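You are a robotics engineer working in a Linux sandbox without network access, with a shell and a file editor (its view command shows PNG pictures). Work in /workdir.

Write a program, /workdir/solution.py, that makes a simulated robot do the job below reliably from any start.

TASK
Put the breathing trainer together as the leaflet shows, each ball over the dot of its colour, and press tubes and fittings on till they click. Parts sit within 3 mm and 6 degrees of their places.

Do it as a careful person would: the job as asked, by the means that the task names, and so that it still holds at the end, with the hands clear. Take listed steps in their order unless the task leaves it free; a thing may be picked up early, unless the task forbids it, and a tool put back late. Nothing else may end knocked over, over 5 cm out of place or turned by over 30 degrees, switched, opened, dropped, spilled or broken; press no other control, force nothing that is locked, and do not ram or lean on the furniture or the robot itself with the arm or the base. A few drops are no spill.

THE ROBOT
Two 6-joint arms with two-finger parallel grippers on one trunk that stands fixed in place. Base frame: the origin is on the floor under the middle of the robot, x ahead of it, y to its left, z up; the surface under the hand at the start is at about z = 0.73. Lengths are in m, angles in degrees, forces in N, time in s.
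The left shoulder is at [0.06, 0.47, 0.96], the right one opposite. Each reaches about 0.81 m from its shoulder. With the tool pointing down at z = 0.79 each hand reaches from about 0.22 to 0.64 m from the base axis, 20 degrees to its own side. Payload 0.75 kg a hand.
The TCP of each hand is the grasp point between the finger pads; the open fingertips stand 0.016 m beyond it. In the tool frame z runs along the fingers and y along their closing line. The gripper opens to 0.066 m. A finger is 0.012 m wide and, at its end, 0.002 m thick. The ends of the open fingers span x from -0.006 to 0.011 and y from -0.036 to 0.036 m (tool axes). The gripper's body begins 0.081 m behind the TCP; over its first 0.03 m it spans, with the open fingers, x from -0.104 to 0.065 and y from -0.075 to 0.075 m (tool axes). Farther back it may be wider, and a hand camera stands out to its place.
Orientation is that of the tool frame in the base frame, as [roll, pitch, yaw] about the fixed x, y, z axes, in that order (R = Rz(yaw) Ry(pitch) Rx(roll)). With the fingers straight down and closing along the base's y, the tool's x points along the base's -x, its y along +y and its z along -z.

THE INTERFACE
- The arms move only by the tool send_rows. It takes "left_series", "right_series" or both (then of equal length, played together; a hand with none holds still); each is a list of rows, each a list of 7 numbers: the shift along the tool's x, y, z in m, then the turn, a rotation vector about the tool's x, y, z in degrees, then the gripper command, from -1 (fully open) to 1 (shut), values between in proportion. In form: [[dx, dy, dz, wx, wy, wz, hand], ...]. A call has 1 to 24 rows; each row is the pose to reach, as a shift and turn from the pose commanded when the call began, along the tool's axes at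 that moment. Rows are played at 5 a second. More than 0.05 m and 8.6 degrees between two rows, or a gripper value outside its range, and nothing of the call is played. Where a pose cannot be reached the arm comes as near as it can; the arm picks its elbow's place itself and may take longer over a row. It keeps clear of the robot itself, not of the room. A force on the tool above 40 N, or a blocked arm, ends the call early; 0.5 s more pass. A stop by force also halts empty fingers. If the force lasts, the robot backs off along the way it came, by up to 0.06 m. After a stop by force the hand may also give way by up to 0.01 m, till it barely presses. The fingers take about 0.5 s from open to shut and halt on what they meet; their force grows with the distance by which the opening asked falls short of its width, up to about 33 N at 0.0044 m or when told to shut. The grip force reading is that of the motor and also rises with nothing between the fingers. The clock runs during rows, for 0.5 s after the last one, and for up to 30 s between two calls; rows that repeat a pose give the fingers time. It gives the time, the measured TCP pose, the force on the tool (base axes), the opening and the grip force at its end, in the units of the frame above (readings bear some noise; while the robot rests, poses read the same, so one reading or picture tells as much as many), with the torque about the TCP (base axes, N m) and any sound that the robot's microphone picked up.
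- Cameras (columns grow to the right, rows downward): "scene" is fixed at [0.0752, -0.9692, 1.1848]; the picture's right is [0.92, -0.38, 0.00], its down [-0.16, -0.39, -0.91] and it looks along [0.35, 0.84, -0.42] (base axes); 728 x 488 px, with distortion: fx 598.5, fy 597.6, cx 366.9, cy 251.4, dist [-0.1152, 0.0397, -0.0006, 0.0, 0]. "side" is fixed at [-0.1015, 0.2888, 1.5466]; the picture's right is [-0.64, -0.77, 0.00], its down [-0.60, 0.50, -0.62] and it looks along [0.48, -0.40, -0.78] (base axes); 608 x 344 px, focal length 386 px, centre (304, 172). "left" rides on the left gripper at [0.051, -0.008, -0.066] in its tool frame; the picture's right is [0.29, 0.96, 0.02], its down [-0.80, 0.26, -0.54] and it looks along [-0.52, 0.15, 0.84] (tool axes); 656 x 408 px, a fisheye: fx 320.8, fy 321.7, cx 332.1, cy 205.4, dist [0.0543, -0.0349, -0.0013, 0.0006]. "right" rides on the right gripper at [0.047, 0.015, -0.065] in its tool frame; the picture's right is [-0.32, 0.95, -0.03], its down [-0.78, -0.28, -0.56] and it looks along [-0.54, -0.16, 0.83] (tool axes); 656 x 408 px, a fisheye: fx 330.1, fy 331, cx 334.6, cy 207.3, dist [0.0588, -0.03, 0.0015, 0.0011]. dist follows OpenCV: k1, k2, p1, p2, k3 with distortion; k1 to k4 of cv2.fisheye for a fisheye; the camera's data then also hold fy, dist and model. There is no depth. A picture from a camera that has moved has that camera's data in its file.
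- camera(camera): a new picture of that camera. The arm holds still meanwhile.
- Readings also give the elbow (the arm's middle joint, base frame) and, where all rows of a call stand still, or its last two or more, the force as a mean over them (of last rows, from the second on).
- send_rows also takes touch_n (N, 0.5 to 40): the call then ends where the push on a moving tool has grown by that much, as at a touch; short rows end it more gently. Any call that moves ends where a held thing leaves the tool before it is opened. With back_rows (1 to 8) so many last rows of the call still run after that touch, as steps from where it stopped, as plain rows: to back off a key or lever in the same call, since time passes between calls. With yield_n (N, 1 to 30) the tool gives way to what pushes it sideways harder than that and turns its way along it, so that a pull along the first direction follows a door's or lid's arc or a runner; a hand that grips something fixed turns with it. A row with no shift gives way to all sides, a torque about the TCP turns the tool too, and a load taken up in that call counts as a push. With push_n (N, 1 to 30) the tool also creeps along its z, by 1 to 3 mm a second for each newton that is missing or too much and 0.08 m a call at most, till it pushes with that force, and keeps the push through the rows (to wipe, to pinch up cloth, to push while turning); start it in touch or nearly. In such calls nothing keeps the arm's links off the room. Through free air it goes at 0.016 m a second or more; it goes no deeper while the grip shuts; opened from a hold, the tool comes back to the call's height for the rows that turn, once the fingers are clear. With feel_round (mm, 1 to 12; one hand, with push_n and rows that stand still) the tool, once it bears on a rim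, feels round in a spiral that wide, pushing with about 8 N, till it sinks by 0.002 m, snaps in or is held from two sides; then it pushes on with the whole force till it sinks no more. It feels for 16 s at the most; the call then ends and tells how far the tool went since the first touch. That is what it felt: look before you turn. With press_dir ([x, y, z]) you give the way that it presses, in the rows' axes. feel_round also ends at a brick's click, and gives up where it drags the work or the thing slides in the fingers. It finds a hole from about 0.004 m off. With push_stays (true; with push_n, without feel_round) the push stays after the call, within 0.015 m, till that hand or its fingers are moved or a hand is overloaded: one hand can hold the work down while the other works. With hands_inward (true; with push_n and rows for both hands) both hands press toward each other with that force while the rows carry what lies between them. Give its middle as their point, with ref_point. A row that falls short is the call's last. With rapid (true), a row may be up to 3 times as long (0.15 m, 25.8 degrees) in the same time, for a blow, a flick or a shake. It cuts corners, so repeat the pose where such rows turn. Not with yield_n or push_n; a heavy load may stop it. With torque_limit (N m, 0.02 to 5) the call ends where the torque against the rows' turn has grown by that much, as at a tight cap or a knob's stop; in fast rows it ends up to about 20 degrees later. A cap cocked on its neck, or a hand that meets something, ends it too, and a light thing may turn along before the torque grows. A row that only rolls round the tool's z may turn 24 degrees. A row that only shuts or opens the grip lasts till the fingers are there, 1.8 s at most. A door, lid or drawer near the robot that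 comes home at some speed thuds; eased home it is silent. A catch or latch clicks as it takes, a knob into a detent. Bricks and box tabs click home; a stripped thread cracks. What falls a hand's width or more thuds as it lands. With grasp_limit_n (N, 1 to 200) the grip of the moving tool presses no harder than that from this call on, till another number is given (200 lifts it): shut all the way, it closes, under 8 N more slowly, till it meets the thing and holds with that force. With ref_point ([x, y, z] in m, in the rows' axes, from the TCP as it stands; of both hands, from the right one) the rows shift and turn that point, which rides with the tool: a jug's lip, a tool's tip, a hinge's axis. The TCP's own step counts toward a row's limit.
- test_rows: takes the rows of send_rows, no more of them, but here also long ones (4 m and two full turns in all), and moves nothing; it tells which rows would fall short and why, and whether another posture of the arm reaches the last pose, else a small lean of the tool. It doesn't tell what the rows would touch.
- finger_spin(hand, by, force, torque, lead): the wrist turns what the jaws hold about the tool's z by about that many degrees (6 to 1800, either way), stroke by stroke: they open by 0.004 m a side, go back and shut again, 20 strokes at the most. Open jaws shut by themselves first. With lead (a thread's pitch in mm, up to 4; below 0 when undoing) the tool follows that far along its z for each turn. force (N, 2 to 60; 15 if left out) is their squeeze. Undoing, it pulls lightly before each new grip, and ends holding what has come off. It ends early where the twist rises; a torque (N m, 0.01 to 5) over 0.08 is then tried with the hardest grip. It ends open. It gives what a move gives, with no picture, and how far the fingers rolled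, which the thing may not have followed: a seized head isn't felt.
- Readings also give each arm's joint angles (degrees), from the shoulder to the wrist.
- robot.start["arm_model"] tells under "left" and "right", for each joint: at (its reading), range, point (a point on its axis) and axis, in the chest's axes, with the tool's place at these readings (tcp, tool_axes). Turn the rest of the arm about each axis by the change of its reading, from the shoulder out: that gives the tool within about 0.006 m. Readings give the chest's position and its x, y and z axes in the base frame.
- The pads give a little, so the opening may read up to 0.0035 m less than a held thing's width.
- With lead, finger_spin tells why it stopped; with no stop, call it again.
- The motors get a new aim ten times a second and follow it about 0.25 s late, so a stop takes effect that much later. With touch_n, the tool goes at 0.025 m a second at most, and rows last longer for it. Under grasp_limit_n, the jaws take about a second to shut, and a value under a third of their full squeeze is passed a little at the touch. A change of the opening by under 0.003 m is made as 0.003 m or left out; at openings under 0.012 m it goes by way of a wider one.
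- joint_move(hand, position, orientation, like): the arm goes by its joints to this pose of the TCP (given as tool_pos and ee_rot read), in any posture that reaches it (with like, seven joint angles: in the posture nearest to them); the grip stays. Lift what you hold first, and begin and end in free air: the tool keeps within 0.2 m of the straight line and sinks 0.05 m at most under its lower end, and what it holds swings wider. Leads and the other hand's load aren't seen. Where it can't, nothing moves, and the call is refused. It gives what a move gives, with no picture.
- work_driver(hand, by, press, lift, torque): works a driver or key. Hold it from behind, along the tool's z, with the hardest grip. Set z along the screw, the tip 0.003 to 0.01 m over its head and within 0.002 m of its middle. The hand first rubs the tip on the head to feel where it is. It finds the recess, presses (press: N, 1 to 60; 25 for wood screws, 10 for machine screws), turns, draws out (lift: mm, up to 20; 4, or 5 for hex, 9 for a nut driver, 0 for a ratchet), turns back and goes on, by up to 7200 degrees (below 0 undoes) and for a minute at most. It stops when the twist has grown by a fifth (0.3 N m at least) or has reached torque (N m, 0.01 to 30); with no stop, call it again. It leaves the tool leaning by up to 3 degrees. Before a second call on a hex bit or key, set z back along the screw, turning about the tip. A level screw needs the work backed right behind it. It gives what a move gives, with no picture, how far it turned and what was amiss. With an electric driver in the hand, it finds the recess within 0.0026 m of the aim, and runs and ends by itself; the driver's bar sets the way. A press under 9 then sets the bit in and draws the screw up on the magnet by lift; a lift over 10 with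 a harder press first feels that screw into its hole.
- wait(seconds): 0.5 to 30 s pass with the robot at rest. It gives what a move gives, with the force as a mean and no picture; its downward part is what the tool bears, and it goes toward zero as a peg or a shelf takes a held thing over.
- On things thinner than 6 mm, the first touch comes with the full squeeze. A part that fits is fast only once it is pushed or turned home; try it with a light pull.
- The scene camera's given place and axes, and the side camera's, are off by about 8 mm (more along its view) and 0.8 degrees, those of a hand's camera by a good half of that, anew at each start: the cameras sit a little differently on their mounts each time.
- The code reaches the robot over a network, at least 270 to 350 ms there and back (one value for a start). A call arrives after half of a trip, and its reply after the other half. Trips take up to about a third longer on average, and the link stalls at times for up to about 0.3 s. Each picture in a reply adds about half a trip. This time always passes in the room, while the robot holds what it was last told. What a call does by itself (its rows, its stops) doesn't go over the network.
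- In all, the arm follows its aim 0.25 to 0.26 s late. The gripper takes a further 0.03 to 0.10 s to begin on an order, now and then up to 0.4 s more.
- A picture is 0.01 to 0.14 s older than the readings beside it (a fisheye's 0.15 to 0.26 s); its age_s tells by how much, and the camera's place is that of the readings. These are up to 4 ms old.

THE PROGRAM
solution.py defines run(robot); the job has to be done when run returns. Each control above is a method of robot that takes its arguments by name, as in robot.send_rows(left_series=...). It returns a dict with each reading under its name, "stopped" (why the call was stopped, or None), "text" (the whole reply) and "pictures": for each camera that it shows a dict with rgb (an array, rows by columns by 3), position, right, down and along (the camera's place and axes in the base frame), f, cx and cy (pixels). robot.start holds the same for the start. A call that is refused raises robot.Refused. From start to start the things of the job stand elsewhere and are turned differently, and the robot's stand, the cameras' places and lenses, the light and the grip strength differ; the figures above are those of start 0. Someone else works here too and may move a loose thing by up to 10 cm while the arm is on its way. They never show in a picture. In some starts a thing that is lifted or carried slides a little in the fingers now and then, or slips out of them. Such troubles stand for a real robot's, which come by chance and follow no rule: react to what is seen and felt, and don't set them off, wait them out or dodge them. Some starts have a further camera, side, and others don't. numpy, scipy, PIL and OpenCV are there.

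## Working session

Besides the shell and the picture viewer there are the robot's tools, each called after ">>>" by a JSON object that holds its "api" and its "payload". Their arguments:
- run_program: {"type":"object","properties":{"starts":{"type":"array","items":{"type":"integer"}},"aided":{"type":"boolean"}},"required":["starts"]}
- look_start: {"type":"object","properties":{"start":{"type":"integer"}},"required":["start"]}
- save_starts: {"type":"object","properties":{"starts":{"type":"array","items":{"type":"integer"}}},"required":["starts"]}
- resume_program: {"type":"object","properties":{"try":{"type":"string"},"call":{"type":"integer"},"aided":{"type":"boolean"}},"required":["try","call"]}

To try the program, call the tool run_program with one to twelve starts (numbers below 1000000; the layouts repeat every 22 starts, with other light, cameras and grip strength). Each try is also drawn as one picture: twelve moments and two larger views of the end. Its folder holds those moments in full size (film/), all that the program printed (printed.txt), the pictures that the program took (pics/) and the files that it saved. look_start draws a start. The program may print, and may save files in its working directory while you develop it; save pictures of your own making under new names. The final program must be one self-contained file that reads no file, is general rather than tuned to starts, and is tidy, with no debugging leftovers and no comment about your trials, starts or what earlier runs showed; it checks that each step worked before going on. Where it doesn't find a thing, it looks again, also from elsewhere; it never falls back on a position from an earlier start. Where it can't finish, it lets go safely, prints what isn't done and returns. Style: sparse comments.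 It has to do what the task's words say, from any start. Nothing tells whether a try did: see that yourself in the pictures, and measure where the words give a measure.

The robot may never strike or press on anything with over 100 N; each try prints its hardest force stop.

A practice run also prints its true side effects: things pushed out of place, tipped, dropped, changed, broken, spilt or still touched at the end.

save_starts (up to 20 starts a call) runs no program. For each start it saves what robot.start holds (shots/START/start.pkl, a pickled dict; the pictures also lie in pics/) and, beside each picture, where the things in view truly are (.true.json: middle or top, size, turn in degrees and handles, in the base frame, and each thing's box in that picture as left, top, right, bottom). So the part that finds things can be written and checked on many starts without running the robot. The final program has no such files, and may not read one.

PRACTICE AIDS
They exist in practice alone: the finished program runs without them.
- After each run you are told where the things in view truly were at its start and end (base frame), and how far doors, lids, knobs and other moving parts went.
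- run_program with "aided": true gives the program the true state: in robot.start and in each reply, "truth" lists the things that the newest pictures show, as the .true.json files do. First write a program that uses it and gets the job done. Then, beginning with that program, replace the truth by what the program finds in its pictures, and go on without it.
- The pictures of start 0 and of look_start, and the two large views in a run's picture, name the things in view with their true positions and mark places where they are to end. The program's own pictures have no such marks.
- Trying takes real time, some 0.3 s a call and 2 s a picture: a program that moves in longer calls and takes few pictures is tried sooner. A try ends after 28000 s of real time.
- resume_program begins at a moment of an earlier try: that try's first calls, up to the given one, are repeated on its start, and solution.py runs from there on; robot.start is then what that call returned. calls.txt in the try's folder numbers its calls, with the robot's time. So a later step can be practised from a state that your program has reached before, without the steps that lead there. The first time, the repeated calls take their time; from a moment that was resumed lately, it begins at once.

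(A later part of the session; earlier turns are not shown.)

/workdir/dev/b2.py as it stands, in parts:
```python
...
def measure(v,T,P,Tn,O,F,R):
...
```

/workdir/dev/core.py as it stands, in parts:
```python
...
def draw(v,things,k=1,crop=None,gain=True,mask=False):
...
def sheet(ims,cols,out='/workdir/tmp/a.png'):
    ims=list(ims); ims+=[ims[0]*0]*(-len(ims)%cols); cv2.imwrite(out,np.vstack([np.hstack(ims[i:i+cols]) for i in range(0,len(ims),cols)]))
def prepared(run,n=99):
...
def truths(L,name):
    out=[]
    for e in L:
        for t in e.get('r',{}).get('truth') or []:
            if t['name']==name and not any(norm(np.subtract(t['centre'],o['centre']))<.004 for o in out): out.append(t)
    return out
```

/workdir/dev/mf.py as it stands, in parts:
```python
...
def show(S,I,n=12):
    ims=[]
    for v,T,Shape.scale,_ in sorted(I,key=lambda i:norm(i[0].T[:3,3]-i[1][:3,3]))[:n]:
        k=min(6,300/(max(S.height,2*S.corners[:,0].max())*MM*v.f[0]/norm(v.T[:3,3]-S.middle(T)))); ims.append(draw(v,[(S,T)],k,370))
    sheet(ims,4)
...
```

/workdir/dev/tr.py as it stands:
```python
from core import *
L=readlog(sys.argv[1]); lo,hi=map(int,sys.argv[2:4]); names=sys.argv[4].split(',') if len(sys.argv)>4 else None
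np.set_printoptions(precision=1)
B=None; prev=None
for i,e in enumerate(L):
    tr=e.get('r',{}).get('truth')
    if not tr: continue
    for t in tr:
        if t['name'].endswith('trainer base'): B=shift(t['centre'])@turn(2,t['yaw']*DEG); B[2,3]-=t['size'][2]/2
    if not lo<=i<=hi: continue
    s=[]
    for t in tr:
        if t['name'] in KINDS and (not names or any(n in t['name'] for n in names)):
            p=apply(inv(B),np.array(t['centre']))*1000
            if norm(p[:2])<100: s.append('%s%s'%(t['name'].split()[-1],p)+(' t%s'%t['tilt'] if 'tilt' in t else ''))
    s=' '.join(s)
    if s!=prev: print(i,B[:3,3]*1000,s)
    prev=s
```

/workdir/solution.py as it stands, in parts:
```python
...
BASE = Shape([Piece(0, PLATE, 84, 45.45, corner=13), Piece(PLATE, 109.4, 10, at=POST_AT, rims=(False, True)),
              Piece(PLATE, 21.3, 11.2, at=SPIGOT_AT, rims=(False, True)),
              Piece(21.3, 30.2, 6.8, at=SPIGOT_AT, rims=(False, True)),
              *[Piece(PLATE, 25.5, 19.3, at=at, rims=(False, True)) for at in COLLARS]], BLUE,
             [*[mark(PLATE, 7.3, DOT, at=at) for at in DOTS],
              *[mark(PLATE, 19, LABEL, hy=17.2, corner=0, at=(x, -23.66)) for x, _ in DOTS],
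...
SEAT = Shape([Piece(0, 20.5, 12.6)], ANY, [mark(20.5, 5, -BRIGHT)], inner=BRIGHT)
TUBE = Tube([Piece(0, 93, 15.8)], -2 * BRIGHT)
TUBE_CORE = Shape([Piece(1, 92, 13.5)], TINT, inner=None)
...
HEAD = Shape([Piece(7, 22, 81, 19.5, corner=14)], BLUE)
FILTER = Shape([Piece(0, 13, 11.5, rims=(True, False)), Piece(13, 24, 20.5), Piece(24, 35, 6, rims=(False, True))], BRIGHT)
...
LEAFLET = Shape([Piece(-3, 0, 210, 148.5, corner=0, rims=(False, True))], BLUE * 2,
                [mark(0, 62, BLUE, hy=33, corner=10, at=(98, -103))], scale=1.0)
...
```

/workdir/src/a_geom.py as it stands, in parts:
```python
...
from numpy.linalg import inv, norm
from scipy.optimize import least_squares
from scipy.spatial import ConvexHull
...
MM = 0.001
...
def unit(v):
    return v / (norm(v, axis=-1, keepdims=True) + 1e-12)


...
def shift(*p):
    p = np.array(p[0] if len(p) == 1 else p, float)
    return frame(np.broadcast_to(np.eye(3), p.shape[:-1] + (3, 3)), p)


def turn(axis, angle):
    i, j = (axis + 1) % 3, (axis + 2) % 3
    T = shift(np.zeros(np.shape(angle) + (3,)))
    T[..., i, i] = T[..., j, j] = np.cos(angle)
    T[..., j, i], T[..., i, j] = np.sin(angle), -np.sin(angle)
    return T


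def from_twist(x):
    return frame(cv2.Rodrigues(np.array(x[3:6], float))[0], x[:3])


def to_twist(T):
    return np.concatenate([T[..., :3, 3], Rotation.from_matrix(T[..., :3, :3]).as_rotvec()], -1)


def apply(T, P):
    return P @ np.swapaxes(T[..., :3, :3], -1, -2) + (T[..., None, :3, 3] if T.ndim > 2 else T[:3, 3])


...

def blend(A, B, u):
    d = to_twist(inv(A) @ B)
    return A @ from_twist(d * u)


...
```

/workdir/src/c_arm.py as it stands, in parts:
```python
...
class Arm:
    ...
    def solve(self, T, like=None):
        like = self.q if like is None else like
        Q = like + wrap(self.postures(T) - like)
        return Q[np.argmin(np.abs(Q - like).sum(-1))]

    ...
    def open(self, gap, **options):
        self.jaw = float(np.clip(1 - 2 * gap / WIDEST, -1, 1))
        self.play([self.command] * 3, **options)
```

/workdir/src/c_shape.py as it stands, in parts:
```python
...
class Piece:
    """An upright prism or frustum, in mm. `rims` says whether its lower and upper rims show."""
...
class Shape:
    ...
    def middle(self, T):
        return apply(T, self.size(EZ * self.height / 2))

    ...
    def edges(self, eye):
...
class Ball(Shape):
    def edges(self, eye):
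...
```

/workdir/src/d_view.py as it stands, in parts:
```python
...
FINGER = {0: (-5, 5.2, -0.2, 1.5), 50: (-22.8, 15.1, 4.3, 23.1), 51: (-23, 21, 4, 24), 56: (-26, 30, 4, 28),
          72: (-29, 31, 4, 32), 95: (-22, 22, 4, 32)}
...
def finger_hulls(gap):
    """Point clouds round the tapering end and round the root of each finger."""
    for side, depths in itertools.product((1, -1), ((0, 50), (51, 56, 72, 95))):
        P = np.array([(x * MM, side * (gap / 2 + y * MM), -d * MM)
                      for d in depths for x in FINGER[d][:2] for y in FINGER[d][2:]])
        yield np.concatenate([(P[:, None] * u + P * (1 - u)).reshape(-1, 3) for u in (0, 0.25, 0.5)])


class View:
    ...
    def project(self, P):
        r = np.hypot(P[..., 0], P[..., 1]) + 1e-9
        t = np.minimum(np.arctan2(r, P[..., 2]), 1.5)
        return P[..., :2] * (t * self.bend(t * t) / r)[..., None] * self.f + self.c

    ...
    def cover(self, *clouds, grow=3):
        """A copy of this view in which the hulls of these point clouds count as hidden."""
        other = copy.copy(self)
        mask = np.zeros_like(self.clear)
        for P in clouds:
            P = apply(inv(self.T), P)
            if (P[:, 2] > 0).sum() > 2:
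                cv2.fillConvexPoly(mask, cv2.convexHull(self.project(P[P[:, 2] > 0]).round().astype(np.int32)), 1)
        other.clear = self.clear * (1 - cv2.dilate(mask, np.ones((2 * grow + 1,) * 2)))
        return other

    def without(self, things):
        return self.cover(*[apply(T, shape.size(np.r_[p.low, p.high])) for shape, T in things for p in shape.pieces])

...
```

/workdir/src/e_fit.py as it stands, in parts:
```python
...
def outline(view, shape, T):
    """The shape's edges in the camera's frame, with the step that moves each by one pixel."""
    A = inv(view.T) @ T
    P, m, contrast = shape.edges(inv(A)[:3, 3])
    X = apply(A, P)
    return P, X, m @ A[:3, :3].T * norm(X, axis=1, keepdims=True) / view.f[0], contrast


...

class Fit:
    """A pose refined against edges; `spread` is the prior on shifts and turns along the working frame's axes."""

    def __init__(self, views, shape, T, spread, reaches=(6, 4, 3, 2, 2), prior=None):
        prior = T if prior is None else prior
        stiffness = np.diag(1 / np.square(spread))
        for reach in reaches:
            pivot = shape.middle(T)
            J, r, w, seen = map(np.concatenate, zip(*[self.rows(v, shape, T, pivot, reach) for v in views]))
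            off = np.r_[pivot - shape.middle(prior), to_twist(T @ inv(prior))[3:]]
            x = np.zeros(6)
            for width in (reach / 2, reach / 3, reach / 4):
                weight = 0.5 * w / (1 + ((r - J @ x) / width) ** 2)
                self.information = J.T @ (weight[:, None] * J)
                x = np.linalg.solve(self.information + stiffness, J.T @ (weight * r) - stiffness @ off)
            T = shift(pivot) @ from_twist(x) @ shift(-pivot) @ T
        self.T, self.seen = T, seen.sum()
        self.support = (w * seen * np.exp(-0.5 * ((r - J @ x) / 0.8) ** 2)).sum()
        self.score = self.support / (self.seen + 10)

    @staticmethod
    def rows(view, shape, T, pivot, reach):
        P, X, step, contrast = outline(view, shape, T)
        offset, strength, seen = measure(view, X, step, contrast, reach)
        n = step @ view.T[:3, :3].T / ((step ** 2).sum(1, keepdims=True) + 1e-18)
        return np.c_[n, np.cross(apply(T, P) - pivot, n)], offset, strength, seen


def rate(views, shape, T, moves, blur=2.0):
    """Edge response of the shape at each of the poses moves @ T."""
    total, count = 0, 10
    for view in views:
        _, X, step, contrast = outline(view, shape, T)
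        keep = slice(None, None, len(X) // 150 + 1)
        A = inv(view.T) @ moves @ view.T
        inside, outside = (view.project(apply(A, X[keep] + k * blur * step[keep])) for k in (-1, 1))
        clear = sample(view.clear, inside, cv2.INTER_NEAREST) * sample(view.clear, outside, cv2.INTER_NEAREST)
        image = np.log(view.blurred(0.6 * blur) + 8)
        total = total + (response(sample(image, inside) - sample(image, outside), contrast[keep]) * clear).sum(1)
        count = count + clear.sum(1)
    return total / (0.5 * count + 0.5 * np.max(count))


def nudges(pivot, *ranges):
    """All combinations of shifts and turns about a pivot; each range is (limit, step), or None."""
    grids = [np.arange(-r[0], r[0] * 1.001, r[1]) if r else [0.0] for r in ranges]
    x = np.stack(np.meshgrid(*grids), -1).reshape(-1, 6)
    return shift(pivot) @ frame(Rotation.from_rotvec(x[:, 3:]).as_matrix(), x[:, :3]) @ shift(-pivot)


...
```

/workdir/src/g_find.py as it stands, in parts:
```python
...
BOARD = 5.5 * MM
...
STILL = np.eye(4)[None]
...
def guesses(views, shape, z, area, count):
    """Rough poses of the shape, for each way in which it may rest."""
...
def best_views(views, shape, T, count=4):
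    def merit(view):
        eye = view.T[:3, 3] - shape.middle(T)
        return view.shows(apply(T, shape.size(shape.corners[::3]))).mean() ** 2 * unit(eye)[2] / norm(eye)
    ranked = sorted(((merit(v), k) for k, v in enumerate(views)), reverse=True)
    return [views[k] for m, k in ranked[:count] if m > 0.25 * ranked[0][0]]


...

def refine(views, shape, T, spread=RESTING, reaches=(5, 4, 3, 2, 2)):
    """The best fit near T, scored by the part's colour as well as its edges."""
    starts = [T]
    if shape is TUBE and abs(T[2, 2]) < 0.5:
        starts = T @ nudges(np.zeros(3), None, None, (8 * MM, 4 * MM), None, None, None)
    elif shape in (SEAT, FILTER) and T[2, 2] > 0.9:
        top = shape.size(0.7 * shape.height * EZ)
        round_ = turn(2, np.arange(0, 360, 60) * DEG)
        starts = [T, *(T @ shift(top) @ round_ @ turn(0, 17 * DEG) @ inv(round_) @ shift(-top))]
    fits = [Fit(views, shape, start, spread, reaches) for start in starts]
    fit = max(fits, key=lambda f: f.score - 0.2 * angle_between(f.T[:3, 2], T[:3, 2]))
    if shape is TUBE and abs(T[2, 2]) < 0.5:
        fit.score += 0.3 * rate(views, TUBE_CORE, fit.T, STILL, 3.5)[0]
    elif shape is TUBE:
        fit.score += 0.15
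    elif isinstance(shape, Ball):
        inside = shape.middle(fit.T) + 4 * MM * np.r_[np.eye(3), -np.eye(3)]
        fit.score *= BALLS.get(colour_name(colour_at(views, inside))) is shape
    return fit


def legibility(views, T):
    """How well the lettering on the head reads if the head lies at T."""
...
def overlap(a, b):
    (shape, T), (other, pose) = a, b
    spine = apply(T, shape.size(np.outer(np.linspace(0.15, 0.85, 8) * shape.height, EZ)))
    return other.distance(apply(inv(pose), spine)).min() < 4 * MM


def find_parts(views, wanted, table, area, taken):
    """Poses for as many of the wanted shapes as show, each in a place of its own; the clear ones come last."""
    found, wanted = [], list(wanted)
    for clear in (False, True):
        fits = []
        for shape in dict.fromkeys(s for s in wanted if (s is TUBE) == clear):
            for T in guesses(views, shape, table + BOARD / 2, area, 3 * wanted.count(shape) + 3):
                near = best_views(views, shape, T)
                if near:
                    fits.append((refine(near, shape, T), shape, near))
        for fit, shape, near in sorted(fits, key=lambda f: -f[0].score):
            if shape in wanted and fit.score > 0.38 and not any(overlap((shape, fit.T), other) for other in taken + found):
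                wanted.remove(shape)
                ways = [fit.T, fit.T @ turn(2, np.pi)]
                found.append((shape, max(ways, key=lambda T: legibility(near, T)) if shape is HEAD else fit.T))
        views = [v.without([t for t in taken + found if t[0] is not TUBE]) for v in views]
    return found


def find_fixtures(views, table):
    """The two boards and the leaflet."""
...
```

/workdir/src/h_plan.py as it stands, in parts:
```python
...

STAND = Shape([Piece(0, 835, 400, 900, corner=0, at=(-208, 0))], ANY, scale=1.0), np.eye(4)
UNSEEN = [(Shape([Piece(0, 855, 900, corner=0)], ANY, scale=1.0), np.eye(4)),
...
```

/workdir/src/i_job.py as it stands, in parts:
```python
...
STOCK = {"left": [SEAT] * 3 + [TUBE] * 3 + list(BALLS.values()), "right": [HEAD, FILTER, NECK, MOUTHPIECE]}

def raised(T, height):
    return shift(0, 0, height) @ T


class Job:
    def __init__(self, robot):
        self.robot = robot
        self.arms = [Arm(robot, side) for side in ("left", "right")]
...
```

```bash
cd /workdir/dev; cat > t13.py <<'E'
from core import *
AREAS = {"left": ((0.19, 0.75), (-0.3, 0.5)), "right": ((0.19, 0.68), (-0.62, 0.1))}
arms,views,L,table,B=prepared('009_start115')
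ims=[draw(v,[(BASE,B)],1.5,340) for v in best_views(views,BASE,B)]
arms,views,L,table,B=prepared('009_start113'); vs=[v.without([(BASE,B)]) for v in views]
X=find_fixtures(vs,table); vs=[v.without([t for t in X if t[0] is LEAFLET]) for v in vs]; F=[]
for side in ('right','left'): F+=find_parts([v for v in vs if v.arm.side==side],STOCK[side],table,AREAS[side],[(BASE,B)]+F)
vl=[v for v in vs if v.arm.side=='left']
for s,T in F:
    if s is TUBE: print(s.middle(T)); ims.append(draw(best_views(vl,s,T)[0],[(s,T)],1.5,340))
for t in truths(L,'clear tube'):
    print(t); T=shift(t['centre']); ims.append(draw(best_views(vl,SEAT,T)[0],[(SEAT,T)],1.5,340,mask=True))
sheet(ims,4)
E
python t13.py
```

```text
[0.64 0.21 0.75]
[0.26 0.05 0.78]
[0.55 0.14 0.78]
{'name': 'clear tube', 'centre': [0.449, 0.132, 0.751], 'size': [0.032, 0.032, 0.093], 'yaw': 24.0, 'tilt': 90, 'foot_top_z': [0.735, 0.767]}
{'name': 'clear tube', 'centre': [0.553, 0.138, 0.782], 'size': [0.032, 0.032, 0.093], 'yaw': -30.0, 'tilt': 0, 'foot_top_z': [0.735, 0.829]}
{'name': 'clear tube', 'centre': [0.644, 0.211, 0.746], 'size': [0.032, 0.032, 0.093], 'yaw': -19.0, 'tilt': 90, 'foot_top_z': [0.73, 0.762]}
```

View /workdir/tmp/a.png

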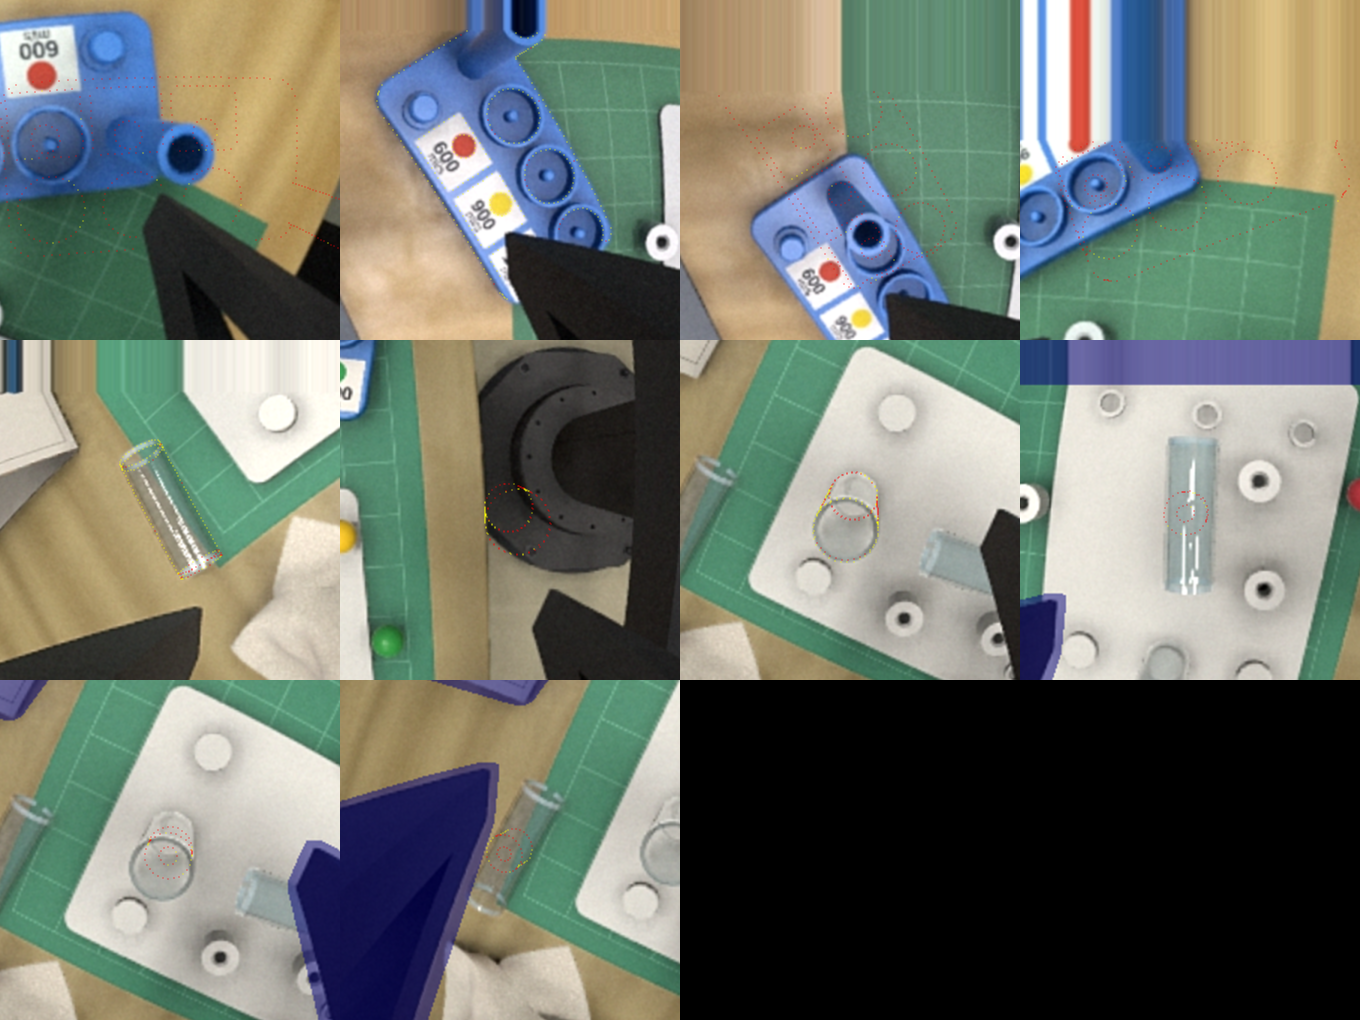

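```bash
cd /workdir && python - <<'E'
p='/workdir/src/d_view.py'; s=open(p).read()
s=s.replace('''        P = np.array([(x * MM, side * (gap / 2 + y * MM), -d * MM)
                      for d in depths for x in FINGER[d][:2] for y in FINGER[d][2:]])
        yield np.concatenate([(P[:, None] * u + P * (1 - u)).reshape(-1, 3) for u in (0, 0.25, 0.5)])
''','''        yield np.array([(x * MM, side * (gap / 2 + y * MM), -d * MM)
                        for d in depths for x in FINGER[d][:2] for y in FINGER[d][2:]])
''')
s=s.replace('''            if (P[:, 2] > 0).sum() > 2:
                cv2.fillConvexPoly(mask, cv2.convexHull(self.project(P[P[:, 2] > 0]).round().astype(np.int32)), 1)
''','''            P = unit(P[P[:, 2] > MM])
            if len(P) > 2:
                rim = P[cv2.convexHull(np.float32(P[:, :2] / P[:, 2:]), returnPoints=False)[:, 0]]
                rim = np.linspace(rim, np.roll(rim, -1, 0), 12, axis=1).reshape(-1, 3)
                cv2.fillPoly(mask, [self.project(rim).round().astype(np.int32)], 1)
''')
open(p,'w').write(s)
E
cd dev; sed -i 's/if t\[0\] is LEAFLET\])/if t[0] is LEAFLET]+[STAND])/' t12.py; OMP_NUM_THREADS=1 python t12.py
cat > t13.py <<'E'
from core import *
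AREAS = {"left": ((0.19, 0.75), (-0.3, 0.5)), "right": ((0.19, 0.68), (-0.62, 0.1))}
ims=[]
for run in ('009_start113','009_start117'):
  arms,views,L,table,B=prepared(run); vs=[v.without([(BASE,B)]) for v in views]
  X=find_fixtures(vs,table); vs=[v.without([t for t in X if t[0] is LEAFLET]+[STAND]) for v in vs]; F=[]
  for side in ('right','left'): F+=find_parts([v for v in vs if v.arm.side==side],STOCK[side],table,AREAS[side],[(BASE,B)]+F)
  vl=[v for v in vs if v.arm.side=='left']
  s,T=F[-1]
  for v in best_views(vl,s,T): ims.append(draw(v,[(s,T)],2,340,mask=True)); print(refine([v],s,T).score)
sheet(ims,4)
E
python t13.py
```

```text
110 n12 | 79 71 61 | 80 71 67 | 72 | 65 | 66 | 74 True 2.3/0.4 | 49 | | 75 ryg t11
111 n13 | 64 63 62 | 70 64 58 | 72 | 74 | 55 | 70 True 1.8/0.3 | 50 | 79 | 78 ryg t12
112 n12 | 77T15/15 74 66 | 72 70 60 | 73 | 75 | 63 | 58 True 1.3/0.2 | | 68 | 78 ryg t11
113 n13 | 74 66 66 | 82 54 53 | 77 | 71 | 64 | 82 True 2.2/0.2 | 50 | 73 | 77 ryg t12
114 n13 | 75 65 65 | 69 66 70 | 70 | 80 | 76 | 70 True 2.2/0.5 | 47 | 67 | 76 ryg t11
115 n13 | 73T14/16 62T13/15 58 | 76 76 64 | 64 | 70 | 63 | 70 True 1.5/0.3 | 49 | 63 | 78 ygr t12
116 n13 | 75 70 60 | 89 88 55 | 70 | 79 | 62 | 70 True 1.8/0.2 | 48E359 | 74 | 70 ryg t11
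117 n11 | 69 68 62 | 67 62 51E13 | 72 | 70 | 82 | 86 True 2.5/0.5 | | | 77 ryg t12
118 n12 | 63 61 | 67 55 54 | 64 | 74 | 57 | 79 True 2.5/0.3 | 49 | 67 | 49 ryg t11
119 n13 | 71T15/17 65 63 | 67 64 63 | 65 | 68 | 73 | 65 True 2.3/0.3 | 48 | 56 | 47E423 ryg t11
120 n13 | 67 61 60 | 67 65 65 | 66 | 67 | 77 | 78 True 2.5/0.2 | 48 | 63 | 82 ryg t12
0.48208898155079327
0.5098163928922184
0.5461108889029505
0.5241082759736353
0.5054194310975664
0.5287443754772921
0.48099476400404095
0.589031147935712
```

View /workdir/tmp/a.png

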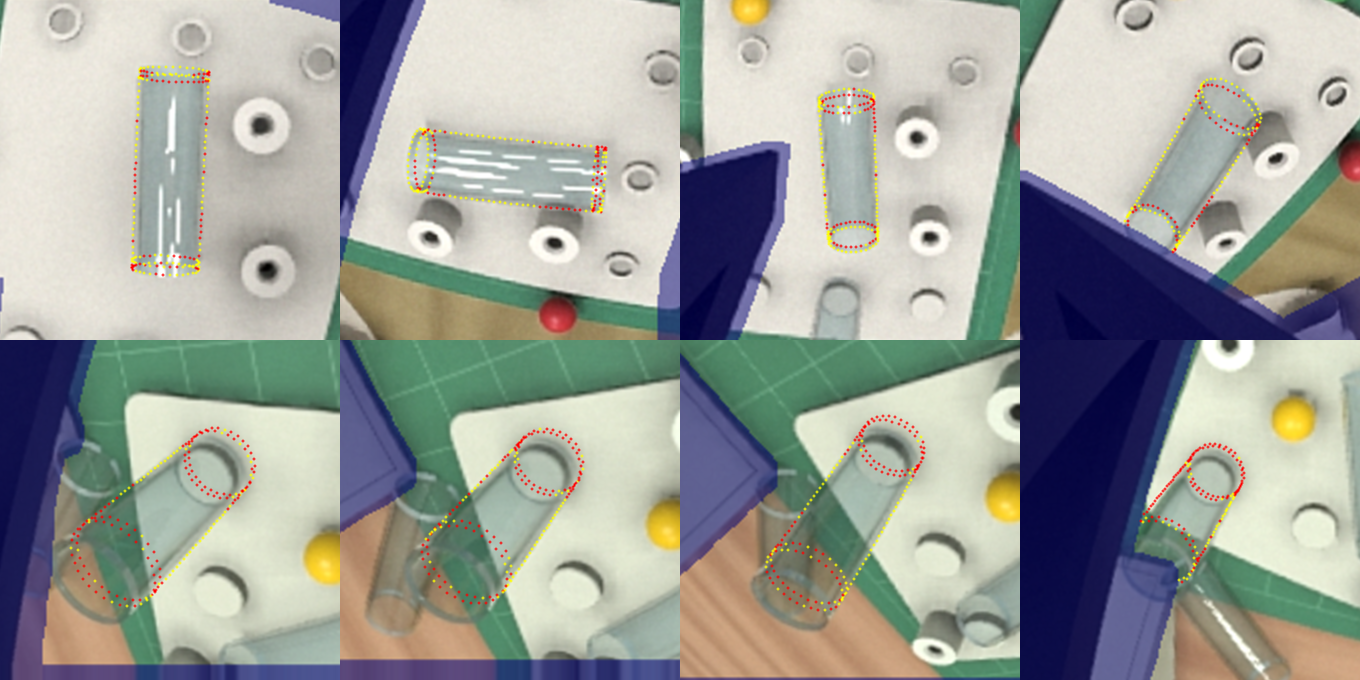

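```bash
cd /workdir && python - <<'E'
p='/workdir/src/h_plan.py'; s=open(p).read()
s=s.replace("Piece(0, 835, 400, 900","Piece(740, 835, 400, 900")
open(p,'w').write(s)
p='/workdir/src/g_find.py'; s=open(p).read()
s=s.replace('''    elif shape in (SEAT, FILTER) and''','''    elif shape is TUBE:
        starts = T @ nudges(np.zeros(3), (5 * MM, 5 * MM), (5 * MM, 5 * MM), None, None, None, None)
    elif shape in (SEAT, FILTER) and''')
open(p,'w').write(s)
E
cd dev; OMP_NUM_THREADS=1 python t12.py
```

```text
110 n13 | 80 74 61 | 80 71 67 | 69 | 77 | 66 | 74 True 2.3/0.4 | 49 | 67 | 76 ryg t13
111 n13 | 63 63 62 | 70 65 61 | 72 | 78 | 68 | 73 True 2.2/0.5 | 51 | 79 | 81 ryg t13
112 n13 | 77T14/15 71 66 | 72 70 60 | 73 | 81 | 65 | 58 True 1.3/0.2 | 51 | 74 | 77 ryg t13
113 n13 | 74 66 66 | 82 62E242T5/90 65E213T5/90 | 79 | 73 | 65 | 82 True 2.2/0.2 | 47 | 73 | 78 ryg t13
114 n13 | 75 65 65 | 69 66 70 | 70 | 80 | 79 | 64 True 1.9/0.2 | 47 | 62 | 74 ryg t12
115 n13 | 74T15/16 62T13/15 58 | 87E266 76 76 | 64 | 70 | 63 | 72 True 2.7/0.4 | 47 | 68 | 78 ygr t13
116 n13 | 77 70 60 | 89 89 55 | 70 | 77 | 62 | 70 True 2.5/0.3 | 48 | 74 | 69 ryg t13
117 n13 | 69 68 62 | 67 62 59 | 72 | 70 | 80 | 85 True 2.6/0.5 | 57 | 74 | 80 ryg t14
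118 n13 | 69 63 62 | 67 53 52 | 65 | 77 | 59 | 79 True 2.5/0.3 | 49 | 76 | 82 ryg t13
119 n13 | 72T15/17 65 62 | 67 63 63 | 68 | 68 | 73 | 65 True 2.3/0.3 | 49 | 61 | 66 ryg t13
120 n13 | 65 61 59 | 67 65 65 | 65 | 68 | 77 | 77 True 2.6/0.2 | 47 | 63 | 80 ryg t13
```

```bash
cd /workdir/dev; cat > t13.py <<'E'
from core import *
from multiprocessing import Pool
cv2.setNumThreads(1)
AREAS = {"left": ((0.19, 0.75), (-0.3, 0.5)), "right": ((0.19, 0.68), (-0.62, 0.1))}
def one(run):
  arms,views,L,table,B=prepared(run); vs=[v.without([(BASE,B)]) for v in views]
  X=find_fixtures(vs,table); vs=[v.without([t for t in X if t[0] is LEAFLET]+[STAND]) for v in vs]; F=[]
  for side in ('right','left'): F+=find_parts([v for v in vs if v.arm.side==side],[s for s in STOCK[side] if s is not TUBE],table,AREAS[side],[(BASE,B)]+F)
  vl=[v.without(F) for v in vs if v.arm.side=='left']; tr=truths(L,'clear tube'); R=[]
  for T in guesses(vl,TUBE,table+BOARD/2,AREAS['left'],12):
    near=best_views(vl,TUBE,T)
    if not near: continue
    f=refine(near,TUBE,T); R.append((f.score,min(norm(TUBE.middle(f.T)-t['centre']) for t in tr),f,near))
  R.sort(key=lambda r:-r[0]); K=[]; out=[]
  for r in R:
    if r[0]>.42 and not any(overlap((TUBE,r[2].T),k) for k in K):
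      K.append((TUBE,r[2].T)); T=r[2].T; fl=[];bd=[]
      for v in r[3]:
        P,Xc,step,con=outline(v,TUBE,T); o,w,seen=measure(v,Xc,step,con,2); s=w*np.exp(-.5*(o/.8)**2); f=con.any(1); n=f.sum()//2; z=P[:,2]>.05
        fl.append([s[:n].sum(),s[n:2*n].sum(),s[~f&z].sum(),s[~f&~z].sum()]); bd.append([seen[:n].sum(),seen[n:2*n].sum(),seen[~f&z].sum(),seen[~f&~z].sum()])
      out.append((r[1]<.012,'%s %s %s %.2f n%d %s tint %.2f'%(run[-3:],'TRUE ' if r[1]<.012 else 'false','LS'[int(T[2,2]>.7)],r[0],len(r[3]),np.sum(fl,0)/(np.sum(bd,0)+3),rate(r[3],TUBE_CORE,T,STILL,3.5)[0]),draw(r[3][0],[(TUBE,T)],1.5,240,mask=True)))
  return out
R=sum(Pool(2).map(one,['009_start%d'%s for s in range(110,121)]),[])
for r in sorted(R,key=lambda r:(r[0],r[1][10])): print(r[1])
sheet([r[2] for r in R if not r[0]],6)
E
OMP_NUM_THREADS=1 python t13.py
```

```text
110 false L 0.47 n4 [0.02 0.33 0.23 0.15] tint 0.84
111 false L 0.52 n4 [0.03 0.89 0.32 0.2 ] tint 0.57
112 false L 0.49 n3 [0.05 0.77 0.15 0.31] tint 0.56
112 false L 0.43 n2 [0.79 0.   0.3  0.12] tint 0.47
112 false L 0.42 n4 [0.04 0.69 0.2  0.16] tint 0.54
114 false L 0.45 n2 [0.05 0.84 0.19 0.2 ] tint 0.44
115 false L 0.86 n1 [0.   0.9  0.47 0.51] tint 0.73
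116 false L 0.49 n1 [0.07 0.9  0.29 0.24] tint 0.40
118 false L 0.56 n2 [0.08 0.76 0.3  0.47] tint 0.56
118 false L 0.44 n3 [0.03 0.45 0.19 0.24] tint 0.64
119 false L 0.55 n4 [0.01 0.93 0.3  0.21] tint 0.60
119 false L 0.46 n2 [0.83 0.89 0.19 0.21] tint 0.08
120 false L 0.52 n1 [0.03 0.9  0.23 0.36] tint 0.54
120 false L 0.46 n4 [0.01 0.78 0.27 0.2 ] tint 0.53
120 false L 0.43 n4 [0.06 0.84 0.18 0.22] tint 0.48
110 false S 0.43 n3 [0.16 0.66 0.19 0.19] tint 0.12
112 false S 0.45 n2 [0.07 0.92 0.19 0.15] tint 0.08
112 false S 0.44 n2 [0.14 0.91 0.18 0.15] tint 0.14
113 false S 0.56 n1 [0.9  0.51 0.27 0.25] tint 0.53
113 false S 0.56 n1 [0.91 0.26 0.26 0.35] tint 0.45
113 false S 0.48 n1 [0.71 0.04 0.18 0.24] tint 0.47
114 false S 0.44 n2 [0.2  0.59 0.31 0.18] tint 0.57
114 false S 0.44 n2 [0.86 0.   0.15 0.2 ] tint 0.49
118 false S 0.47 n3 [0.15 0.59 0.19 0.33] tint -0.28
110 TRUE  L 0.81 n3 [0.73 0.7  0.54 0.49] tint 0.76
110 TRUE  L 0.71 n3 [0.67 0.52 0.48 0.49] tint 0.61
110 TRUE  L 0.68 n4 [0.8  0.8  0.26 0.37] tint 0.63
111 TRUE  L 0.70 n3 [0.24 0.51 0.5  0.45] tint 0.81
111 TRUE  L 0.66 n3 [0.61 0.63 0.38 0.34] tint 0.68
111 TRUE  L 0.61 n4 [0.54 0.54 0.27 0.49] tint 0.58
112 TRUE  L 0.72 n4 [0.59 0.51 0.58 0.51] tint 0.57
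112 TRUE  L 0.71 n4 [0.66 0.69 0.42 0.61] tint 0.47
112 TRUE  L 0.60 n4 [0.55 0.48 0.53 0.28] tint 0.53
113 TRUE  L 0.82 n4 [0.75 0.68 0.51 0.53] tint 0.78
113 TRUE  L 0.55 n4 [0.64 0.57 0.34 0.23] tint 0.52
114 TRUE  L 0.69 n4 [0.64 0.51 0.48 0.51] tint 0.57
114 TRUE  L 0.67 n3 [0.64 0.63 0.37 0.34] tint 0.72
114 TRUE  L 0.61 n2 [0.61 0.37 0.42 0.36] tint 0.67
115 TRUE  L 0.76 n4 [0.76 0.75 0.44 0.32] tint 0.84
115 TRUE  L 0.76 n4 [0.55 0.6  0.49 0.47] tint 0.83
115 TRUE  L 0.64 n3 [0.74 0.64 0.29 0.29] tint 0.69
116 TRUE  L 0.89 n4 [0.78 0.67 0.59 0.5 ] tint 0.95
116 TRUE  L 0.89 n4 [0.81 0.53 0.58 0.55] tint 0.95
116 TRUE  L 0.55 n4 [0.49 0.53 0.32 0.24] tint 0.63
117 TRUE  L 0.66 n4 [0.59 0.62 0.37 0.49] tint 0.58
117 TRUE  L 0.63 n4 [0.73 0.72 0.28 0.3 ] tint 0.61
118 TRUE  L 0.67 n4 [0.41 0.4  0.5  0.44] tint 0.74
118 TRUE  L 0.52 n4 [0.67 0.63 0.2  0.23] tint 0.58
119 TRUE  L 0.68 n4 [0.56 0.61 0.47 0.33] tint 0.71
119 TRUE  L 0.67 n4 [0.62 0.55 0.53 0.24] tint 0.70
119 TRUE  L 0.63 n4 [0.51 0.54 0.2  0.57] tint 0.67
120 TRUE  L 0.68 n4 [0.62 0.66 0.4  0.37] tint 0.68
120 TRUE  L 0.66 n4 [0.55 0.63 0.28 0.45] tint 0.71
120 TRUE  L 0.65 n4 [0.67 0.55 0.43 0.24] tint 0.72
113 TRUE  S 0.56 n3 [0.53 0.47 0.46 0.25] tint 0.27
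117 TRUE  S 0.60 n4 [0.61 0.48 0.5  0.28] tint 0.29
118 TRUE  S 0.53 n4 [0.55 0.6  0.34 0.21] tint 0.34
```

View /workdir/tmp/a.png

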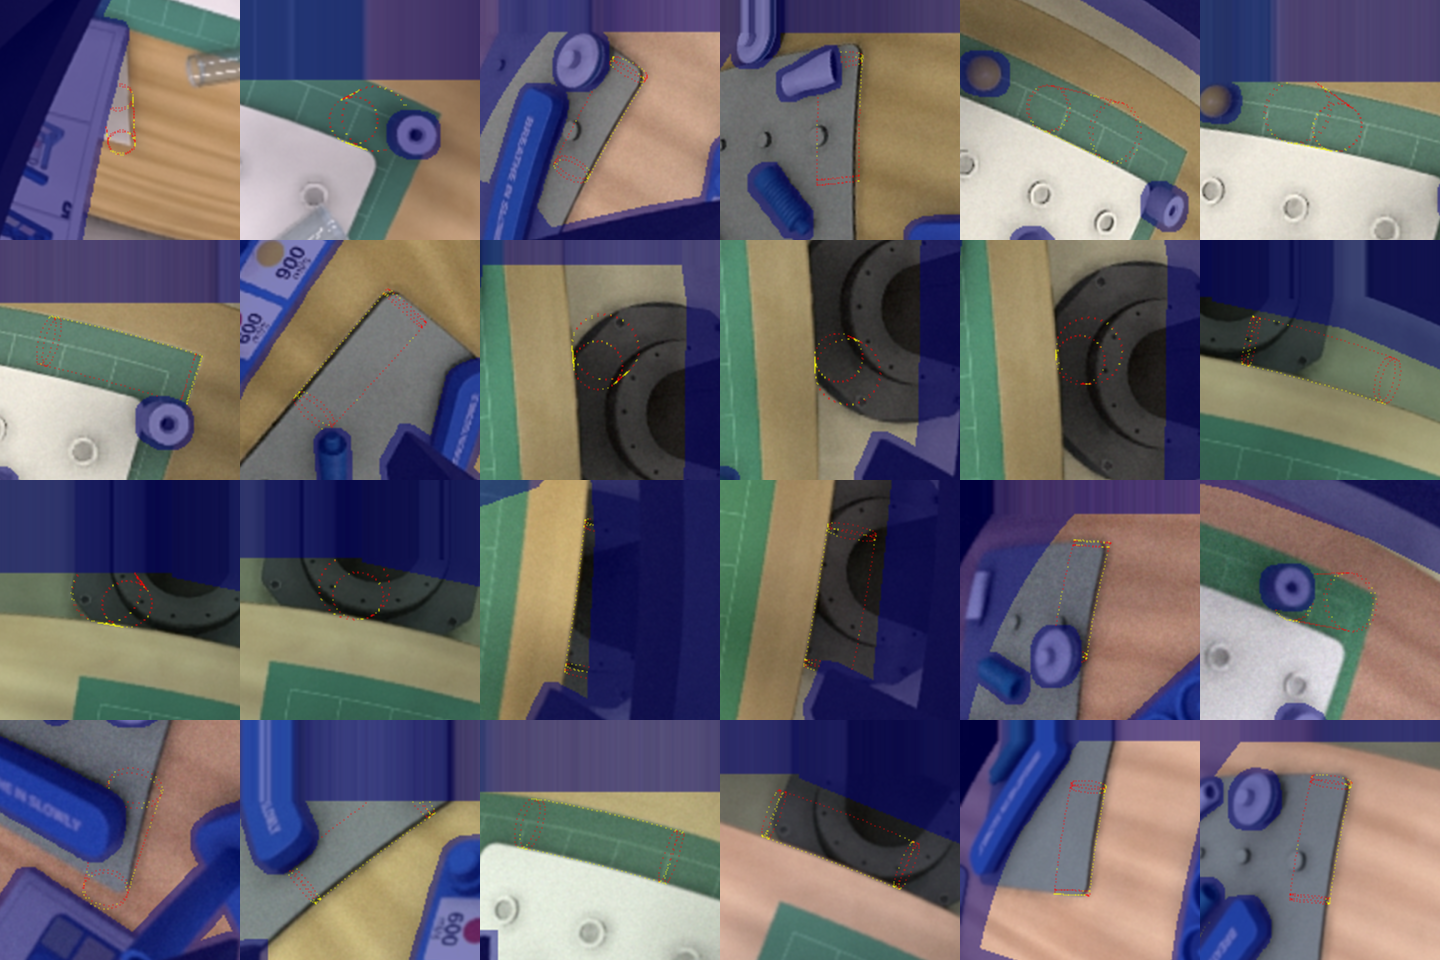

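```bash
cd /workdir && python - <<'E'
p='/workdir/src/g_find.py'; s=open(p).read()
s=s.replace('''    if shape is TUBE and abs(T[2, 2]) < 0.5:
        fit.score += 0.3 * rate(views, TUBE_CORE, fit.T, STILL, 3.5)[0]
    elif shape is TUBE:
        fit.score += 0.15
''','''    if shape is TUBE:
        fit.score = tube_score(views, fit.T)
''')
s=s.replace('''def refine(''','''def tube_score(views, T):
    """High only where both flanks, the end bands and the tint all show."""
    support, seen = np.zeros(3), np.array([15, 15, 50.0])
    for view in views:
        P, X, step, contrast = outline(view, TUBE, T)
        offset, strength, clear = measure(view, X, step, contrast, 2)
        kind = np.where(contrast.any(1), P[:, :2] @ P[0, :2] > 0, 2)
        support += np.bincount(kind, strength * np.exp(-0.5 * (offset / 0.8) ** 2), 3)
        seen += np.bincount(kind, clear, 3)
    flank, other_flank, bands = support / seen
    return 1.4 * np.cbrt(min(flank, other_flank) * bands * rate(views, TUBE_CORE, T, STILL, 3.5)[0])


def refine(''')
open(p,'w').write(s)
E
cd dev; OMP_NUM_THREADS=1 python t12.py | cut -d'|' -f1,3; sed -i 's/r\[0\]>.42/r[0]>.28/' t13.py;  OMP_NUM_THREADS=1 python t13.py | grep -v "TRUE  L"
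```

```text
110 n13 | 83 70 68 
111 n13 | 69 65 62 
112 n13 | 72 71 63 
113 n13 | 85 56 56E242T5/90 
114 n13 | 71 69 64 
115 n13 | 81 80 66 
116 n13 | 92 87 58 
117 n13 | 69 66 50 
118 n13 | 68 56 49 
119 n13 | 71 66 67 
120 n13 | 71 69 67 
112 false L 0.29 n3 [0.1  0.12 0.13 0.37] tint 0.47
114 false L 0.30 n2 [0.21 0.19 0.25 0.12] tint 0.38
114 false L 0.28 n4 [0.17 0.17 0.1  0.24] tint 0.37
116 false L 0.32 n4 [0.15 0.22 0.15 0.27] tint 0.47
118 false L 0.30 n2 [0.08 0.76 0.3  0.47] tint 0.56
119 false L 0.30 n2 [0.83 0.89 0.19 0.21] tint 0.08
119 false L 0.28 n3 [0.2  0.17 0.15 0.1 ] tint 0.49
119 false L 0.28 n3 [0.15 0.17 0.07 0.26] tint 0.42
110 false S 0.29 n2 [0.19 0.14 0.36 0.11] tint 0.36
113 false S 0.48 n1 [0.9  0.51 0.27 0.25] tint 0.53
113 false S 0.38 n1 [0.91 0.26 0.26 0.35] tint 0.45
114 false S 0.35 n2 [0.2  0.59 0.31 0.18] tint 0.57
113 TRUE  S 0.46 n3 [0.53 0.47 0.46 0.25] tint 0.27
117 TRUE  S 0.50 n4 [0.61 0.48 0.5  0.28] tint 0.29
118 TRUE  S 0.49 n4 [0.55 0.6  0.34 0.21] tint 0.34
```

```bash
cd /workdir/dev; python tr.py 012_start115 338 366 clear; echo; python tr.py 012_start115 756 860 filter,neck; echo; python tr.py 012_start115 690 720 head,clear | cut -c1-220
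```

```text
338 [318.  -78.  738.5] tube[-24.6  17.3  92.5] t177
339 [318.  -78.  738.5] tube[-24.4  20.9  88.5] t178
341 [318.  -78.  738.5] tube[-24.2  19.5  76.5] t178
343 [318.  -79.  738.5] tube[-23.4  18.9  76.5] t178
345 [319.  -79.  738.5] tube[-24.8  18.7  66.5] t180
347 [321.  -83.  738.5] tube[-25.2  19.7  66.5] t180
354 [321.  -83.  738.5] tube[-25.8  18.9  66.5] t180
355 [321.  -84.  738.5] tube[-25.2  19.7  66.5] t180

756 [326.  -82.  738.5] filter[-58.  -27.1  58.5] t4
758 [326.  -82.  738.5] filter[-58.8 -26.5  45.5] t4
760 [326.  -82.  738.5] filter[-58.2 -25.7  45.5] t4
762 [326.  -81.  738.5] filter[-58.6 -27.9  44.5] t1
764 [326.  -81.  738.5] filter[-58.  -27.1  44.5] t1
768 [326.  -81.  738.5] filter[-58.  -27.1  44.5] t0
771 [327.  -81.  738.5] filter[-58.8 -26.5  44.5] t0
777 [327.  -81.  738.5] filter[-58.  -27.1  44.5] t0
806 [327.  -81.  738.5] filter[-58.  -27.1  44.5] t0 neck[-57.  -29.1 136.5] t1
815 [327.  -81.  738.5] filter[-58.  -27.1  44.5] t0 neck[-59.2 -28.7 107.5] t0
824 [327.  -81.  738.5] filter[-58.  -27.1  44.5] t0 neck[-57.6 -24.9  98.5] t2
826 [327.  -81.  738.5] filter[-58.  -27.1  44.5] t0 neck[-56.2 -24.7  96.5] t2
828 [327.  -81.  738.5] filter[-58.  -27.1  44.5] t0 neck[-56.2 -24.7  96.5] t1
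830 [327.  -81.  738.5] filter[-58.  -27.1  44.5] t0 neck[-53.9 -21.4  95.5] t6
832 [327.  -81.  738.5] filter[-58.  -27.1  44.5] t0 neck[-54.3 -18.6  88.5] t17
846 [327.  -81.  738.5] filter[-58.  -27.1  44.5] t0 neck[-54.9 -19.4  88.5] t16

690 [324.  -85.  738.5] tube[19.9 18.9 67.5] t180 tube[64.3 18.8 67.5] t180 tube[-25.1  18.2  66.5] t180 head[  0.5  19.4 129.5] t1
692 [324.  -84.  739.5] tube[19.1 19.5 67.5] t179 tube[63.5 19.4 67.5] t179 tube[-25.3  19.6  66.5] t179 head[  0.3  20.8 119.5] t1
694 [324.  -84.  739.5] tube[19.1 19.5 67.5] t179 tube[64.1 20.2 67.5] t179 tube[-25.3  19.6  66.5] t179 head[  0.3  20.8 119.5] t1
696 [324.  -84.  739.5] tube[19.7 20.3 67.5] t179 tube[64.1 20.2 67.5] t179 tube[-25.3  19.6  65.5] t179 head[  1.7  21.  119.5] t1
698 [325.  -83.  739.5] tube[19.7 20.3 66.5] t179 tube[64.1 20.2 67.5] t179 tube[-25.3  19.6  65.5] t179 head[  0.9  21.6 119.5] t1
702 [325.  -82.  739.5] tube[19.1 19.5 66.5] t179 tube[64.1 20.2 67.5] t179 tube[-25.3  19.6  65.5] t179 head[  1.1  20.2 119.5] t1
703 [325.  -82.  739.5] tube[19.1 19.5 66.5] t179 tube[64.9 19.6 67.5] t179 tube[-25.3  19.6  65.5] t179 head[  1.1  20.2 119.5] t1
705 [325.  -82.  739.5] tube[20.5 19.7 66.5] t179 tube[64.9 19.6 67.5] t179 tube[-25.3  19.6  65.5] t179 head[  1.1  20.2 119.5] t1
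711 [326.  -82.  738.5] tube[19.1 19.5 67.5] t180 tube[64.1 20.2 67.5] t180 tube[-25.3  19.6  66.5] t180 head[ -0.3  20.  120.5] t0
```

```bash
cd /workdir && python - <<'E'
p='/workdir/src/a_geom.py'; s=open(p).read()
s=s.replace('''from scipy.optimize''','''from scipy.linalg import block_diag
from scipy.optimize''')
s=s.replace('''def blend(A, B, u):
    d = to_twist(inv(A) @ B)
    return A @ from_twist(d * u)
''','''def raised(T, height):
    return shift(0, 0, height) @ T


def yaw_of(T):
    return np.arctan2(T[..., 1, 0], T[..., 0, 0])
''')
open(p,'w').write(s)

p='/workdir/src/e_fit.py'; s=open(p).read()
a=s.index('class Fit:'); b=s.index('def rate(')
s=s[:a]+'''def doubt(T, spread):
    """Covariance of a small move about the origin that is made of shifts and turns along the axes of T."""
    R = T[:3, :3]
    modes = np.block([[R, np.cross(T[:3, 3], R.T).T], [0 * R, R]]) * spread
    return modes @ modes.T


class Bundle:
    """Small moves about a pivot that lay shapes on their edges.

    Each term is (view, shape, pose, signs); the signs say how each move shifts that shape against that view.
    """

    def __init__(self, terms, pivot, doubts, reaches, start=0.0):
        stiffness = inv(block_diag(*doubts))
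        self.pivot, self.x = pivot, np.zeros(len(stiffness)) + start
        for reach in reaches:
            rows = [self.rows(*term, reach) for term in terms]
            J, r, w, _ = map(np.concatenate, zip(*rows))
            step = 0 * self.x
            for width in (reach / 2, reach / 3, reach / 4):
                weight = 0.5 * w / (1 + ((r - J @ step) / width) ** 2)
                self.information = J.T @ (weight[:, None] * J)
                step = np.linalg.solve(self.information + stiffness, J.T @ (weight * r) - stiffness @ self.x)
            self.x = self.x + step
        self.tally = np.array([(w @ np.exp(-0.5 * ((r - J @ step) / 0.8) ** 2), seen.sum()) for J, r, w, seen in rows])
        self.support, self.seen = self.tally.sum(0)
        self.score = self.support / (self.seen + 10)

    def move(self, signs):
        return shift(self.pivot) @ from_twist(np.dot(signs, self.x.reshape(-1, 6))) @ shift(-self.pivot)

    def rows(self, view, shape, T, signs, reach):
        T = self.move(signs) @ T
        P, X, step, contrast = outline(view, shape, T)
        offset, strength, seen = measure(view, X, step, contrast, reach)
        n = step @ view.T[:3, :3].T / ((step ** 2).sum(1, keepdims=True) + 1e-18)
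        return np.kron(signs, np.c_[n, np.cross(apply(T, P) - self.pivot, n)]), offset, strength * seen, seen


class Fit(Bundle):
    """One pose refined against edges; `spread` is the prior on shifts and turns along the working frame's axes."""

    def __init__(self, views, shape, T, spread, reaches=(6, 4, 3, 2, 2), prior=None):
        prior = T if prior is None else prior
        pivot = shape.middle(prior)
        start = to_twist(shift(-pivot) @ T @ inv(prior) @ shift(pivot))
        super().__init__([(v, shape, prior, [1]) for v in views], pivot, [doubt(np.eye(4), spread)], reaches, start)
        self.T = self.move([1]) @ prior


'''+s[b:]
open(p,'w').write(s)
p='/workdir/src/g_find.py'; s=open(p).read()
s=s.replace('''                    fits.append((refine(near, shape, T), shape, near))
        for fit, shape, near in sorted(fits, key=lambda f: -f[0].score):
            if shape in wanted and fit.score > 0.38 and not any(overlap((shape, fit.T), other) for other in taken + found):
                wanted.remove(shape)
                ways = [fit.T, fit.T @ turn(2, np.pi)]
                found.append((shape, max(ways, key=lambda T: legibility(near, T)) if shape is HEAD else fit.T))
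''','''                    fit = refine(near, shape, T)
                    fits.append((fit.score * (1 if len(near) > 1 else 0.75), shape, fit.T, near))
        for score, shape, T, near in sorted(fits, key=lambda f: -f[0]):
            if shape in wanted and score > 0.37 and not any(overlap((shape, T), other) for other in taken + found):
                if shape is HEAD and legibility(near, T) < legibility(near, T @ turn(2, np.pi)):
                    T = T @ turn(2, np.pi)
                wanted.remove(shape)
                found.append((shape, T))
''')
open(p,'w').write(s)
E
cd dev; OMP_NUM_THREADS=1 python t12.py
```

```text
110 n13 | 79 74 61 | 83 71 68 | 69 | 76 | 66 | 75 True 2.3/0.4 | 49 | 68 | 77 ryg t14
111 n13 | 63 63 61 | 69 65 62 | 72 | 78 | 69 | 73 True 2.2/0.5 | 51 | 79 | 81 ryg t14
112 n13 | 76T13/15 71 66 | 72 72 62 | 72 | 81 | 65 | 58 True 1.3/0.2 | 52 | 73 | 77 ryg t14
113 n13 | 74 65 65 | 85 56 46 | 79 | 73 | 64 | 81 True 2.2/0.2 | 48 | 73 | 78 ryg t14
114 n13 | 75 65 65 | 70 68 69 | 70 | 79 | 78 | 64 True 1.9/0.2 | 47 | 63 | 75 ryg t14
115 n13 | 75T14/16 62T15/15 58 | 82 80 66 | 63 | 69 | 63 | 72 True 2.7/0.4 | 47 | 68 | 78 ygr t15
116 n13 | 76 70 61 | 92 87 58 | 70 | 78 | 63 | 70 True 2.5/0.3 | 49 | 75 | 69 ryg t14
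117 n13 | 70 68 62 | 68 66 50 | 73 | 70 | 79 | 85 True 2.6/0.5 | 57 | 74 | 80 ryg t15
118 n13 | 68 63 62 | 68 56 50 | 65 | 78 | 58 | 79 True 2.5/0.3 | 48 | 76 | 82 ryg t14
119 n13 | 71T15/17 65 62 | 71 66 67 | 68 | 68 | 73 | 65 True 2.3/0.3 | 49 | 60 | 66 ryg t14
120 n13 | 65 61 58 | 71 69 68 | 65 | 67 | 78 | 78 True 2.6/0.2 | 47 | 64 | 80 ryg t14
```

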